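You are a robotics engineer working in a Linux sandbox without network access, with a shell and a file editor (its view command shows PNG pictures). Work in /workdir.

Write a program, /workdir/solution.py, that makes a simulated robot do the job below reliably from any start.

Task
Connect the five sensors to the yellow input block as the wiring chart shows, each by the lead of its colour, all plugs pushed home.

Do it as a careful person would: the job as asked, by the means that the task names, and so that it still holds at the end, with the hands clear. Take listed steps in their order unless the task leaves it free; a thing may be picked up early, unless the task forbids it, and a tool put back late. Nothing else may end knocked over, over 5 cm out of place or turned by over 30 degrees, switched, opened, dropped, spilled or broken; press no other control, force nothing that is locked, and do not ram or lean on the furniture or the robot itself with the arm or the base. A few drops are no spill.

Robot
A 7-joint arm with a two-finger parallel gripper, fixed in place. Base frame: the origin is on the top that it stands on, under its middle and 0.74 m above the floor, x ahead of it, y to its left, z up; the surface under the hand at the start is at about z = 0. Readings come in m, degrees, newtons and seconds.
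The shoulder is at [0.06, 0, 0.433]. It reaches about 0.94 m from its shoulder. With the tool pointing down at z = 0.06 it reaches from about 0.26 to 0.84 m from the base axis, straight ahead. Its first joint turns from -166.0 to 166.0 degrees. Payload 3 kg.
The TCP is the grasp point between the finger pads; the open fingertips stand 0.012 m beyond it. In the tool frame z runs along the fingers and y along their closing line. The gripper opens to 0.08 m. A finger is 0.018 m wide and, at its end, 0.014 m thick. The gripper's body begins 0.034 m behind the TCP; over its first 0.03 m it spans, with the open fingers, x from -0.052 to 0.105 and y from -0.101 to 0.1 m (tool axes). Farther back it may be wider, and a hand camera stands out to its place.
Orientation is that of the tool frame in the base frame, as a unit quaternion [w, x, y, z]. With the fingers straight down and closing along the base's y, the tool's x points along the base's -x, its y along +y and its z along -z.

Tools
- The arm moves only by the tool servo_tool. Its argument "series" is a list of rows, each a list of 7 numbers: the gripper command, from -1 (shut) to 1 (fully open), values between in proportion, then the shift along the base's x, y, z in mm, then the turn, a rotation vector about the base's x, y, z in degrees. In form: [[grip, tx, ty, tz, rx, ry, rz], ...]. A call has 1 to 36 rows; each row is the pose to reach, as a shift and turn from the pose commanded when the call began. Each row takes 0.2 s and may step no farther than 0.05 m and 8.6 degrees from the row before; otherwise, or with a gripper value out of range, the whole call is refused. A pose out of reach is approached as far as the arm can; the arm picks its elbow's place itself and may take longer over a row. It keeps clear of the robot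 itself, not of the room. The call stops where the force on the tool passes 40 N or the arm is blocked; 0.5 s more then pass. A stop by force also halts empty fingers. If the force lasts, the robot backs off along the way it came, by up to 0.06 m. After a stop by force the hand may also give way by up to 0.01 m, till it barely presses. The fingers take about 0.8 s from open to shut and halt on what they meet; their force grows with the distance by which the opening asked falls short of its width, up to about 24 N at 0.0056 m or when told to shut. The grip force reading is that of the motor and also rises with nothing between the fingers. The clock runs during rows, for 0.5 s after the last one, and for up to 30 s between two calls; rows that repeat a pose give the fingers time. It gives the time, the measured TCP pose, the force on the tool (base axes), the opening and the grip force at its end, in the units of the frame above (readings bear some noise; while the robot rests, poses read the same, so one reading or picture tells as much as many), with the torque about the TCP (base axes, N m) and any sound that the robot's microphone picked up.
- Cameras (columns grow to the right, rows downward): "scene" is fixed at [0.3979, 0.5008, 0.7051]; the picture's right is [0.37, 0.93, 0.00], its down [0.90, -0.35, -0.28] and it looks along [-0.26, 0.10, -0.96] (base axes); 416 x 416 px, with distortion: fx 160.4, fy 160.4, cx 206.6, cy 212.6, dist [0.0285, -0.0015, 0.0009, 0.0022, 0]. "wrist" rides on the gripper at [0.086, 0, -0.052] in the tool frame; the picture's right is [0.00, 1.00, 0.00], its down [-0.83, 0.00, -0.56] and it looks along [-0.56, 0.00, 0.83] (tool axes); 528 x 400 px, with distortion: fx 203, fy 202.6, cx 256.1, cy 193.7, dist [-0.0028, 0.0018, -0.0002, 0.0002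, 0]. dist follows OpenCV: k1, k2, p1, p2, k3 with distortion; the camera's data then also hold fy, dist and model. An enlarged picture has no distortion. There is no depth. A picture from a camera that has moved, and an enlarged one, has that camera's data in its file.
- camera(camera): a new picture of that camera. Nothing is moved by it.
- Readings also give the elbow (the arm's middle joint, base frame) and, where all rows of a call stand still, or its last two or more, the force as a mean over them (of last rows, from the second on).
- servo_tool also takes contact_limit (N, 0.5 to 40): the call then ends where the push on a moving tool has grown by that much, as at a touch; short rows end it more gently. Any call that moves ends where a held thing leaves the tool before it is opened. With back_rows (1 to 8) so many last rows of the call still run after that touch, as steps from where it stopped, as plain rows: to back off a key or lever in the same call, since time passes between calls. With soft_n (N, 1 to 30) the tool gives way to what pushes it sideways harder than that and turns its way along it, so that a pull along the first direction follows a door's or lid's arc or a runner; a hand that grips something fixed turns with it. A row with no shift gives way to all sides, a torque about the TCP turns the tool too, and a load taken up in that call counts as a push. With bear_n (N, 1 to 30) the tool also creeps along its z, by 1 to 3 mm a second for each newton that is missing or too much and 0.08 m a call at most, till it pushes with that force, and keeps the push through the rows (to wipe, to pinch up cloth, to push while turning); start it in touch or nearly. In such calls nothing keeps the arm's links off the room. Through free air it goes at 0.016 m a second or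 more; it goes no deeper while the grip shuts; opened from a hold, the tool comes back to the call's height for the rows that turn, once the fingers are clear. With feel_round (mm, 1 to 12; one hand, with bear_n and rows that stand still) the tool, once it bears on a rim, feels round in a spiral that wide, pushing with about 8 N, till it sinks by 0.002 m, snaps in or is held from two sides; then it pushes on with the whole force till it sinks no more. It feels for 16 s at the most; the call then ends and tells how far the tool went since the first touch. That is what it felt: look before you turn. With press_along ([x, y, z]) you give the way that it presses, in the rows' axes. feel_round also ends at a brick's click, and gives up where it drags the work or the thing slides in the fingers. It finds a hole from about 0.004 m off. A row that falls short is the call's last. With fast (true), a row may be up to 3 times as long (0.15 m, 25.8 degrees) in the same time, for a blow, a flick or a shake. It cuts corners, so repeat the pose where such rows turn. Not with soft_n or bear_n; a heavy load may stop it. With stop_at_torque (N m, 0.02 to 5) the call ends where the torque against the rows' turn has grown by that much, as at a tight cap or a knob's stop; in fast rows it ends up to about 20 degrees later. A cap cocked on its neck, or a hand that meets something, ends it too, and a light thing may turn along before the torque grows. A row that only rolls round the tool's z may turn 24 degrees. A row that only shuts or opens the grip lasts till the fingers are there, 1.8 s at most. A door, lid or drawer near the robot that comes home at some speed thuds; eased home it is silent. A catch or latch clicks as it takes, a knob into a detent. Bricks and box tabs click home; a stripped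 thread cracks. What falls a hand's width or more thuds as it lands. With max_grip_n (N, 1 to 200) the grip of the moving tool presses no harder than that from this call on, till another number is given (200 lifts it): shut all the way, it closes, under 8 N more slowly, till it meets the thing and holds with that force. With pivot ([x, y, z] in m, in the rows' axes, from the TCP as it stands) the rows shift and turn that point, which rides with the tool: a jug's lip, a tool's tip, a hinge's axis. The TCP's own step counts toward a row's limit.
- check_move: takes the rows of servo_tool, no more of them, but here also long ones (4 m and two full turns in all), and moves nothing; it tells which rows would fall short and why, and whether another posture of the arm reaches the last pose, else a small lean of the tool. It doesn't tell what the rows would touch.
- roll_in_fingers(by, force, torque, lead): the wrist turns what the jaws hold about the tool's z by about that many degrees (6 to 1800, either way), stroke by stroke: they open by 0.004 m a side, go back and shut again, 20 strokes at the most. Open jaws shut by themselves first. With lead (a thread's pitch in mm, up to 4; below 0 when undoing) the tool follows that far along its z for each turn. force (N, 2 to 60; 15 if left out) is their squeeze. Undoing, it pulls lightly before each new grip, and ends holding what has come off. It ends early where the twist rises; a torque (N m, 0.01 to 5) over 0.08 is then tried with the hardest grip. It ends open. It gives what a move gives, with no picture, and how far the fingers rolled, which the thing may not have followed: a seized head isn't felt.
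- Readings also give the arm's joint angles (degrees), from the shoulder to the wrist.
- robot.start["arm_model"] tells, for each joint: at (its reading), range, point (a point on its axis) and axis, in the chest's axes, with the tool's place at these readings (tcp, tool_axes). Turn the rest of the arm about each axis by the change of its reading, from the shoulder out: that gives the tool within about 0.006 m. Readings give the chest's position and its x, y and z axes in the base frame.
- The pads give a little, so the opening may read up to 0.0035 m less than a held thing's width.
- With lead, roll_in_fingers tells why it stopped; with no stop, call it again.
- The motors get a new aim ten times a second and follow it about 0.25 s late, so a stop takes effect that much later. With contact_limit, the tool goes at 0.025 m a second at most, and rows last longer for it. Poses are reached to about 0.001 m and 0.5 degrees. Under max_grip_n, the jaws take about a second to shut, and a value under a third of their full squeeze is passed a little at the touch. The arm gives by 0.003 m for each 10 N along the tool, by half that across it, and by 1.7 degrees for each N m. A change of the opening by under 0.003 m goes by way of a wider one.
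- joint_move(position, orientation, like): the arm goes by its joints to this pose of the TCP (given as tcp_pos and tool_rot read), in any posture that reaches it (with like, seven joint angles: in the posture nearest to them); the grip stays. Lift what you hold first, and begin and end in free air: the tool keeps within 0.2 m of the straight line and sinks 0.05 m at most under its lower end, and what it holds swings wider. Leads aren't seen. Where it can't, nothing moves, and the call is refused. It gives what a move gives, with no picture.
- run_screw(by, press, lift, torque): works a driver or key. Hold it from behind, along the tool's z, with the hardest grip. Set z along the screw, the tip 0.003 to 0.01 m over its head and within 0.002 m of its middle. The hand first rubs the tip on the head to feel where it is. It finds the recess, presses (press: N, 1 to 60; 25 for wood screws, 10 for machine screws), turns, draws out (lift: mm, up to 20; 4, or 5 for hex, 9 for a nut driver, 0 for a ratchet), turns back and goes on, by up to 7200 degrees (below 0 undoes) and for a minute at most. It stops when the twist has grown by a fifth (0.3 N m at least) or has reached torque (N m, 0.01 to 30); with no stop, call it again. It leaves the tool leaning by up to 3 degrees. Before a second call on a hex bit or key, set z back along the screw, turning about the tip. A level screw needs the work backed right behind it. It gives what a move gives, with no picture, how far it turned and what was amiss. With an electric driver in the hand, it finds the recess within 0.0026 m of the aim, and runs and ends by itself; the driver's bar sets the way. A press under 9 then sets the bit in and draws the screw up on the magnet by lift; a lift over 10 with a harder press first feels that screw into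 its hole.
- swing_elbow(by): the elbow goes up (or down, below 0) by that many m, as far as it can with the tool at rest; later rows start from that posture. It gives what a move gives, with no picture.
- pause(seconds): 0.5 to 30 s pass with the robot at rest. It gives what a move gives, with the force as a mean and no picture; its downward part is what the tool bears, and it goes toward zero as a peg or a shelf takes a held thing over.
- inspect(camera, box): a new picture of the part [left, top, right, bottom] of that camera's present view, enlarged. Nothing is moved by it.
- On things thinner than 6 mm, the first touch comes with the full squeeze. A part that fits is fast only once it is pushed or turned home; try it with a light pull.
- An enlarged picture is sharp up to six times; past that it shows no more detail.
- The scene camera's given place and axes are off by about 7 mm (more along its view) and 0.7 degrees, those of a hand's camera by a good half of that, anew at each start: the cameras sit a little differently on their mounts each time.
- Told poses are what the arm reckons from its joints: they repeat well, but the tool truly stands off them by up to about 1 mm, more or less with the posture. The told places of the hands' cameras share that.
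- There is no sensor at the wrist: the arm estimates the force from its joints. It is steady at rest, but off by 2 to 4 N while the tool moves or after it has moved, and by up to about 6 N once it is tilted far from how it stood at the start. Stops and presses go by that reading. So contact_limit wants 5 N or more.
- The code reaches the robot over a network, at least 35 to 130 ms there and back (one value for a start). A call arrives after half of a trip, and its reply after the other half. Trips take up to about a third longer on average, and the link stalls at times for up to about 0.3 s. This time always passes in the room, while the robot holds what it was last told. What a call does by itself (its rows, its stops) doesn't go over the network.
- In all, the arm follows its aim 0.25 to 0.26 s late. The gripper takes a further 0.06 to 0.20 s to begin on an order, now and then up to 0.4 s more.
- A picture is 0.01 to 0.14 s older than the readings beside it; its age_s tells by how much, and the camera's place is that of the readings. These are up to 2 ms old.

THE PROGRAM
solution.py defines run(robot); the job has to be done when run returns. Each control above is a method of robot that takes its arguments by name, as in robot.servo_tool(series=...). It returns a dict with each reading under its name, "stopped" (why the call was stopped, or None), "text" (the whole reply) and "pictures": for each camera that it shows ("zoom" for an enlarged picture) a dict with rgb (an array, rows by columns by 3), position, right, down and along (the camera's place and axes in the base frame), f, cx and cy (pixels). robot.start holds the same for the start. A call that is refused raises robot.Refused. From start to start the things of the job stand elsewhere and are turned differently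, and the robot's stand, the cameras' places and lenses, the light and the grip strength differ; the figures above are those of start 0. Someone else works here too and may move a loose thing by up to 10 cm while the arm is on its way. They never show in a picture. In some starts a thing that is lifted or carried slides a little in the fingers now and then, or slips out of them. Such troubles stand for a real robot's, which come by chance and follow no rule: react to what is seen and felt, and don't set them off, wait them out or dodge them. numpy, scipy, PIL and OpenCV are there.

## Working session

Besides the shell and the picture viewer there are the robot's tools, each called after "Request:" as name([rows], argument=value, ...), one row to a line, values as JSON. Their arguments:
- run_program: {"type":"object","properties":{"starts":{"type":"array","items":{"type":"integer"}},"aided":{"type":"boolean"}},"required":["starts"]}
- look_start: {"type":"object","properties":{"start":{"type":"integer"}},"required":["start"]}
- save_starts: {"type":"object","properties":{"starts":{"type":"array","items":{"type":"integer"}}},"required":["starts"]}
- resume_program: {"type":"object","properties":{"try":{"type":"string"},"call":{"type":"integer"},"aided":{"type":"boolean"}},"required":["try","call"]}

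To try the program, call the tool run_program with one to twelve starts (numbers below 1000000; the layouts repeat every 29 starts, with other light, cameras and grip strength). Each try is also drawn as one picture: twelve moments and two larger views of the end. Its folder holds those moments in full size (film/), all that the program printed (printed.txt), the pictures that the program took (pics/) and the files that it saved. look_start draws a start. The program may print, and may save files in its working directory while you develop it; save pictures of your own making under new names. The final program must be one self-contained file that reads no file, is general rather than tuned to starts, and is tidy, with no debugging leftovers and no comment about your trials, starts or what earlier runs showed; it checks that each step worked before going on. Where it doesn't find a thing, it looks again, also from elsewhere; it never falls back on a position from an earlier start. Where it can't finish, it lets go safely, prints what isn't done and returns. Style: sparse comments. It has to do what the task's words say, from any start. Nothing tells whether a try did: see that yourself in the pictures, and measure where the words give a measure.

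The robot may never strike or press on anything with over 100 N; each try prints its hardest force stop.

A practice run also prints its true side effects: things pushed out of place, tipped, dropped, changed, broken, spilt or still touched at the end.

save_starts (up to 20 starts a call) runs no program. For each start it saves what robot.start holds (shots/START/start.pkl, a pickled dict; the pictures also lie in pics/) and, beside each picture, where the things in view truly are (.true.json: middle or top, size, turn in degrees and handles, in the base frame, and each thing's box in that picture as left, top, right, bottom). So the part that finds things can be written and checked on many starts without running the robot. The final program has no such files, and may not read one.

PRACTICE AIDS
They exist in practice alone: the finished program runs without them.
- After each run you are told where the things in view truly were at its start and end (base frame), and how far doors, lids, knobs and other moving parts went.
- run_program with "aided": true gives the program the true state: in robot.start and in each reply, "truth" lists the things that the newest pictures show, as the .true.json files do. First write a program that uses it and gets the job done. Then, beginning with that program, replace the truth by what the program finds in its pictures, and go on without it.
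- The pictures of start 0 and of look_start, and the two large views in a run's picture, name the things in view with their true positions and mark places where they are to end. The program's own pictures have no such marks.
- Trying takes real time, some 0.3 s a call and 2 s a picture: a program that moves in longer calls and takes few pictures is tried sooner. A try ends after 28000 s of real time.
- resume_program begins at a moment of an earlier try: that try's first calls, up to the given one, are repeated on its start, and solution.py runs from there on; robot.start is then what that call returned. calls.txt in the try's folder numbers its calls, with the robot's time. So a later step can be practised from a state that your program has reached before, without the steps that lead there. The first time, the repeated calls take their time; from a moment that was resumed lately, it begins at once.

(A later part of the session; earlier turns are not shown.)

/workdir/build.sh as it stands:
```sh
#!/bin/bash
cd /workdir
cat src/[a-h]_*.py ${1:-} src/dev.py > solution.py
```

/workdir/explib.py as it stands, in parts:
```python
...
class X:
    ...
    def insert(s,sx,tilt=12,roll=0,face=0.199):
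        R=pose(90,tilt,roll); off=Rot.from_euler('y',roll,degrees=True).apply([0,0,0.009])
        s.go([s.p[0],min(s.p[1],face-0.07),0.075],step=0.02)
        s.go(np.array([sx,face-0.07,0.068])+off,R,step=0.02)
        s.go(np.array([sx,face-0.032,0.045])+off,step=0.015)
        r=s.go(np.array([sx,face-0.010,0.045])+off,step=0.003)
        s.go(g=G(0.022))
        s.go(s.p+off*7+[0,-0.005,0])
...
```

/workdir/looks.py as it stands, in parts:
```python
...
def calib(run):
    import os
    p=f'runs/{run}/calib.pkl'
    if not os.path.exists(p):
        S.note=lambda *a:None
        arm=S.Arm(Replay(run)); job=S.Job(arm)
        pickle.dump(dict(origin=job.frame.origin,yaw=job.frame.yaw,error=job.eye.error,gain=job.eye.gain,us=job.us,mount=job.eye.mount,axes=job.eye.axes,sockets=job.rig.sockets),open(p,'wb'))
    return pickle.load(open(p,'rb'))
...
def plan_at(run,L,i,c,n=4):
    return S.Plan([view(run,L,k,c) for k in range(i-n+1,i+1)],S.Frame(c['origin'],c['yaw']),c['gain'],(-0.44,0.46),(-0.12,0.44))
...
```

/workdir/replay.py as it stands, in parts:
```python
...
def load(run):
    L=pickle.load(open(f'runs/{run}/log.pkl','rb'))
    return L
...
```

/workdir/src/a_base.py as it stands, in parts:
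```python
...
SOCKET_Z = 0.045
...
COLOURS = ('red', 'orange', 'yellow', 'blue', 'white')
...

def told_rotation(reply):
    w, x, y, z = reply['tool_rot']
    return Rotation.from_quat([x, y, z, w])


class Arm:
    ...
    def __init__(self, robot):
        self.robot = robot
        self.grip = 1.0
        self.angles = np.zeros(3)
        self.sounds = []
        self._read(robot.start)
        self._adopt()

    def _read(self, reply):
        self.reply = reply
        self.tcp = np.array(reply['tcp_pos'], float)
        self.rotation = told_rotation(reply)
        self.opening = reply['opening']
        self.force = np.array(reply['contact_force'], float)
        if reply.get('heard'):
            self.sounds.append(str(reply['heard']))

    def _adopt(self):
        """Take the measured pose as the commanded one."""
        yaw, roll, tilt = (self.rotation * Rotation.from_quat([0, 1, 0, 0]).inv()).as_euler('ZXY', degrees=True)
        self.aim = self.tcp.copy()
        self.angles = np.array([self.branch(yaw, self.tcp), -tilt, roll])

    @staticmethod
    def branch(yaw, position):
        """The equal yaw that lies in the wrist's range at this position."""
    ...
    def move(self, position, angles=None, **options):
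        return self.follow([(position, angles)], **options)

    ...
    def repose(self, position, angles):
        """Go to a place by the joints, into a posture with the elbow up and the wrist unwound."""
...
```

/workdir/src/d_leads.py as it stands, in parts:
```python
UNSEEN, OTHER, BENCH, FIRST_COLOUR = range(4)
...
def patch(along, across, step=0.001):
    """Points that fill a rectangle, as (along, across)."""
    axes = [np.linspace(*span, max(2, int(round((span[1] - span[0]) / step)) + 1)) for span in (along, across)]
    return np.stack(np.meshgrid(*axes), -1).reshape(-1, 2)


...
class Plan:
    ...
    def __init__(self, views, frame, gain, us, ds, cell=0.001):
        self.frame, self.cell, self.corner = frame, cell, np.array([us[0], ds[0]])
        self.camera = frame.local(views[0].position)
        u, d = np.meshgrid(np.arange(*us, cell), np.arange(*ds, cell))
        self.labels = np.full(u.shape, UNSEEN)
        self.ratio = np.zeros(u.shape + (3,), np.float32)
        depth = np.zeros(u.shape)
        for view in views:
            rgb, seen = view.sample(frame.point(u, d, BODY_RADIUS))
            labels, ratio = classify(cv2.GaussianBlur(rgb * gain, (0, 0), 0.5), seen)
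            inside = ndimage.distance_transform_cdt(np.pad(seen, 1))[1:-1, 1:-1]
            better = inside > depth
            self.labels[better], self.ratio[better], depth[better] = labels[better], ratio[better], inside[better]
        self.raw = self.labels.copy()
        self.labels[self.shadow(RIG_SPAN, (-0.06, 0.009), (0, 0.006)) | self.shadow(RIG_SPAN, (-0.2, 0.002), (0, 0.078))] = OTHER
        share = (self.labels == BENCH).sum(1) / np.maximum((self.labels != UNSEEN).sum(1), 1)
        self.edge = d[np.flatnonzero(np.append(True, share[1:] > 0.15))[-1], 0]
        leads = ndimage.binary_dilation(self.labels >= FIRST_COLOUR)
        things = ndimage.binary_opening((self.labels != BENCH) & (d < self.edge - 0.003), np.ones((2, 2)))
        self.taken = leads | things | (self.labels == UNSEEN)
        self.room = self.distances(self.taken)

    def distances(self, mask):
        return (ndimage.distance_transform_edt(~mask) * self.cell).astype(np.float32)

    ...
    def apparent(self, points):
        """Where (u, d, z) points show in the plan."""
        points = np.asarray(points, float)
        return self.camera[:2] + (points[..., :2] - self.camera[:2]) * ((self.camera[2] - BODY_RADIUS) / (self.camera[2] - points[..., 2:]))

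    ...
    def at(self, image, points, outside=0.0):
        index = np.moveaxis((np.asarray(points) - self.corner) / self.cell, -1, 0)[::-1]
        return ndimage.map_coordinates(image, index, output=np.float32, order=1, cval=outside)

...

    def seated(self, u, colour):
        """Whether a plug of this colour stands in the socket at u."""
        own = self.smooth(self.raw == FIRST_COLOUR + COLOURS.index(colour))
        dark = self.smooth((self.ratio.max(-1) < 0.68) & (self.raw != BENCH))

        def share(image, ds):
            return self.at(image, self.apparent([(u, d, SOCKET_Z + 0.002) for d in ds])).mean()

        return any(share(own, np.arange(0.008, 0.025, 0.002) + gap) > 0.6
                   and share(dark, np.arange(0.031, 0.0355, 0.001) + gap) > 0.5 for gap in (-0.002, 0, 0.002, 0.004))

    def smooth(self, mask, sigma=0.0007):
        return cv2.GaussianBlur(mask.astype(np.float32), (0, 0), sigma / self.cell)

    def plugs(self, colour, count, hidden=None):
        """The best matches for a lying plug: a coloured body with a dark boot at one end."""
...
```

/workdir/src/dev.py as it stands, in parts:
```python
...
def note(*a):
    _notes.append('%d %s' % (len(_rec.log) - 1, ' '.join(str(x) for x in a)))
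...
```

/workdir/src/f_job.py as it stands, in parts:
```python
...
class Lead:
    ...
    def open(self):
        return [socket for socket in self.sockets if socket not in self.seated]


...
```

```bash
cd /workdir && mkdir -p old/src2 && cp src/*.py old/src2/ && python3 - <<'EOF'
import re
def sub(path, old, new, count=1):
    s=open(path).read()
    assert old in s, (path, old[:60])
    open(path,'w').write(s.replace(old,new,count))

sub('src/a_base.py', '''def told_rotation(reply):''', '''def off_base(position, radius=0.34):
    """The nearest position that is not too close to the arm's own axis."""
    return np.array([*(position[:2] * max(1.0, radius / np.linalg.norm(position[:2]))), position[2]])


def told_rotation(reply):''')
sub('src/a_base.py', '''        self._adopt()
        return not self.reply['stopped']


def camera_axes''', '''        self._adopt()
        return not self.reply['stopped']

    def unwind(self):
        """Leave a posture with the elbow swung round or the wrist flipped; the tool must be in free air."""
        joints = self.reply['joint angles']
        if abs(joints[2]) > 40 or abs(joints[4]) > 75 or joints[5] < -15:
            note('unwind', np.round(joints))
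            self.repose(self.aim, self.angles)

    def travel(self, place, **options):
        """Go to a place in free air, by the joints where a straight move falls short."""
        if self.move(*place, **options):
            return True
        note('travel short', self.reply['stopped'], np.round(self.reply['joint angles']))
        return not self.reply['stopped'] and self.repose(*place)


def camera_axes''')

sub('src/d_leads.py', '''        self.room = self.distances(self.taken)

''', '''        disk = cv2.getStructuringElement(cv2.MORPH_ELLIPSE, (int(0.009 / cell) | 1,) * 2)
        thick = ndimage.binary_dilation(ndimage.binary_opening(self.taken, disk), iterations=int(0.002 / cell))
        self.solid = self.taken & (thick | (self.distances(self.labels >= FIRST_COLOUR) > 0.0018))
        self.avoid(np.zeros(u.shape, bool))

    def avoid(self, mask):
        """Count this as solid, and measure the room to anything and to all but lying cables."""
        self.taken, self.solid = self.taken | mask, self.solid | mask
        self.room, self.high_room = self.distances(self.taken), self.distances(self.solid)

''')
s=open('src/d_leads.py').read()
a=s.index('    def seated(self'); b=s.index('    def smooth(self')
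s=s[:a]+'''    def seated(self, u, colour):
        """From 0 to 1: how well a plug of this colour shows in the socket at u."""
        own = self.smooth(self.raw == FIRST_COLOUR + COLOURS.index(colour))
        dark = self.smooth((self.ratio.max(-1) < 0.68) & (self.raw != BENCH))
        shifts = patch((u - 0.005, u + 0.005), (-0.003, 0.008))[:, None]

        def share(image, points):
            return self.at(image, self.apparent(np.insert(shifts + points, 2, SOCKET_Z + 0.002, axis=-1))).mean(-1)

        body = share(own, patch((-0.003, 0.003), (0.008, 0.025), 0.003))
        boot = share(dark, patch((-0.001, 0.001), (0.031, 0.035), 0.002))
        cable = share(own, patch((-0.0005, 0.0005), (0.041, 0.044), 0.002))
        return (np.minimum(body, boot) * (0.6 + 0.4 * cable)).max()

'''+s[b:]
open('src/d_leads.py','w').write(s)
EOF
./build.sh
cat > tmp/seat2.py <<'EOF'
import sys; sys.path.insert(0,'.')
from looks import *
from multiprocessing import Pool
W={'red':(0,6),'orange':(4,8),'yellow':(1,7),'blue':(2,9),'white':(3,5)}
def one(run):
    L=load(run); c=calib(run); out=[]; done=set(); cur=None
    for l in open(f'runs/{run}/notes.txt'):
        w=l.split()
        if w[1]=='carry': cur=int(w[3])
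        if w[1]=='bore' and 'snap' in l: done.add(cur)
        if w[1]=='look':
            p=plan_at(run,L,int(w[0]),c)
            for col,ks in W.items():
                for k in ks: out.append((run,int(w[0]),k,k in done,p.seated(c['us'][k],col)))
    return out
R=sum(Pool(6).map(one,sys.argv[1:]),[])
pos=sorted([r for r in R if r[3]],key=lambda r:r[4]); neg=sorted([r for r in R if not r[3]],key=lambda r:-r[4])
print(len(pos),len(neg)); print([(r[0][9:],*r[1:3],round(float(r[4]),2)) for r in pos[:25]]); print([(r[0][9:],*r[1:3],round(float(r[4]),2)) for r in neg[:15]])
EOF
nproc; time python3 tmp/seat2.py 017_start5 017_start16 017_start2 017_start21 017_start23 017_start18
```

```text
2
674 816
[('16', 275, 2, 0.85), ('21', 512, 5, 0.88), ('21', 349, 1, 0.89), ('21', 437, 6, 0.92), ('16', 230, 2, 0.92), ('21', 452, 5, 0.92), ('16', 443, 6, 0.92), ('21', 389, 5, 0.92), ('16', 215, 6, 0.92), ('21', 467, 1, 0.93), ('2', 432, 6, 0.93), ('2', 386, 8, 0.93), ('21', 296, 1, 0.93), ('21', 558, 5, 0.93), ('2', 200, 4, 0.93), ('21', 409, 1, 0.94), ('2', 409, 6, 0.94), ('23', 138, 6, 0.94), ('21', 467, 5, 0.94), ('21', 529, 3, 0.94), ('23', 248, 6, 0.94), ('23', 192, 6, 0.94), ('21', 482, 0, 0.94), ('21', 271, 6, 0.94), ('2', 218, 4, 0.94)]
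[('21', 206, 7, 0.0), ('5', 24, 0, 0.0), ('5', 24, 6, 0.0), ('5', 24, 4, 0.0), ('5', 24, 8, 0.0), ('5', 24, 1, 0.0), ('5', 24, 7, 0.0), ('5', 24, 2, 0.0), ('5', 24, 9, 0.0), ('5', 24, 3, 0.0), ('5', 24, 5, 0.0), ('5', 47, 0, 0.0), ('5', 47, 6, 0.0), ('5', 47, 4, 0.0), ('5', 47, 8, 0.0)]
real	1m30.892s
user	2m55.448s
sys	0m2.916s
```

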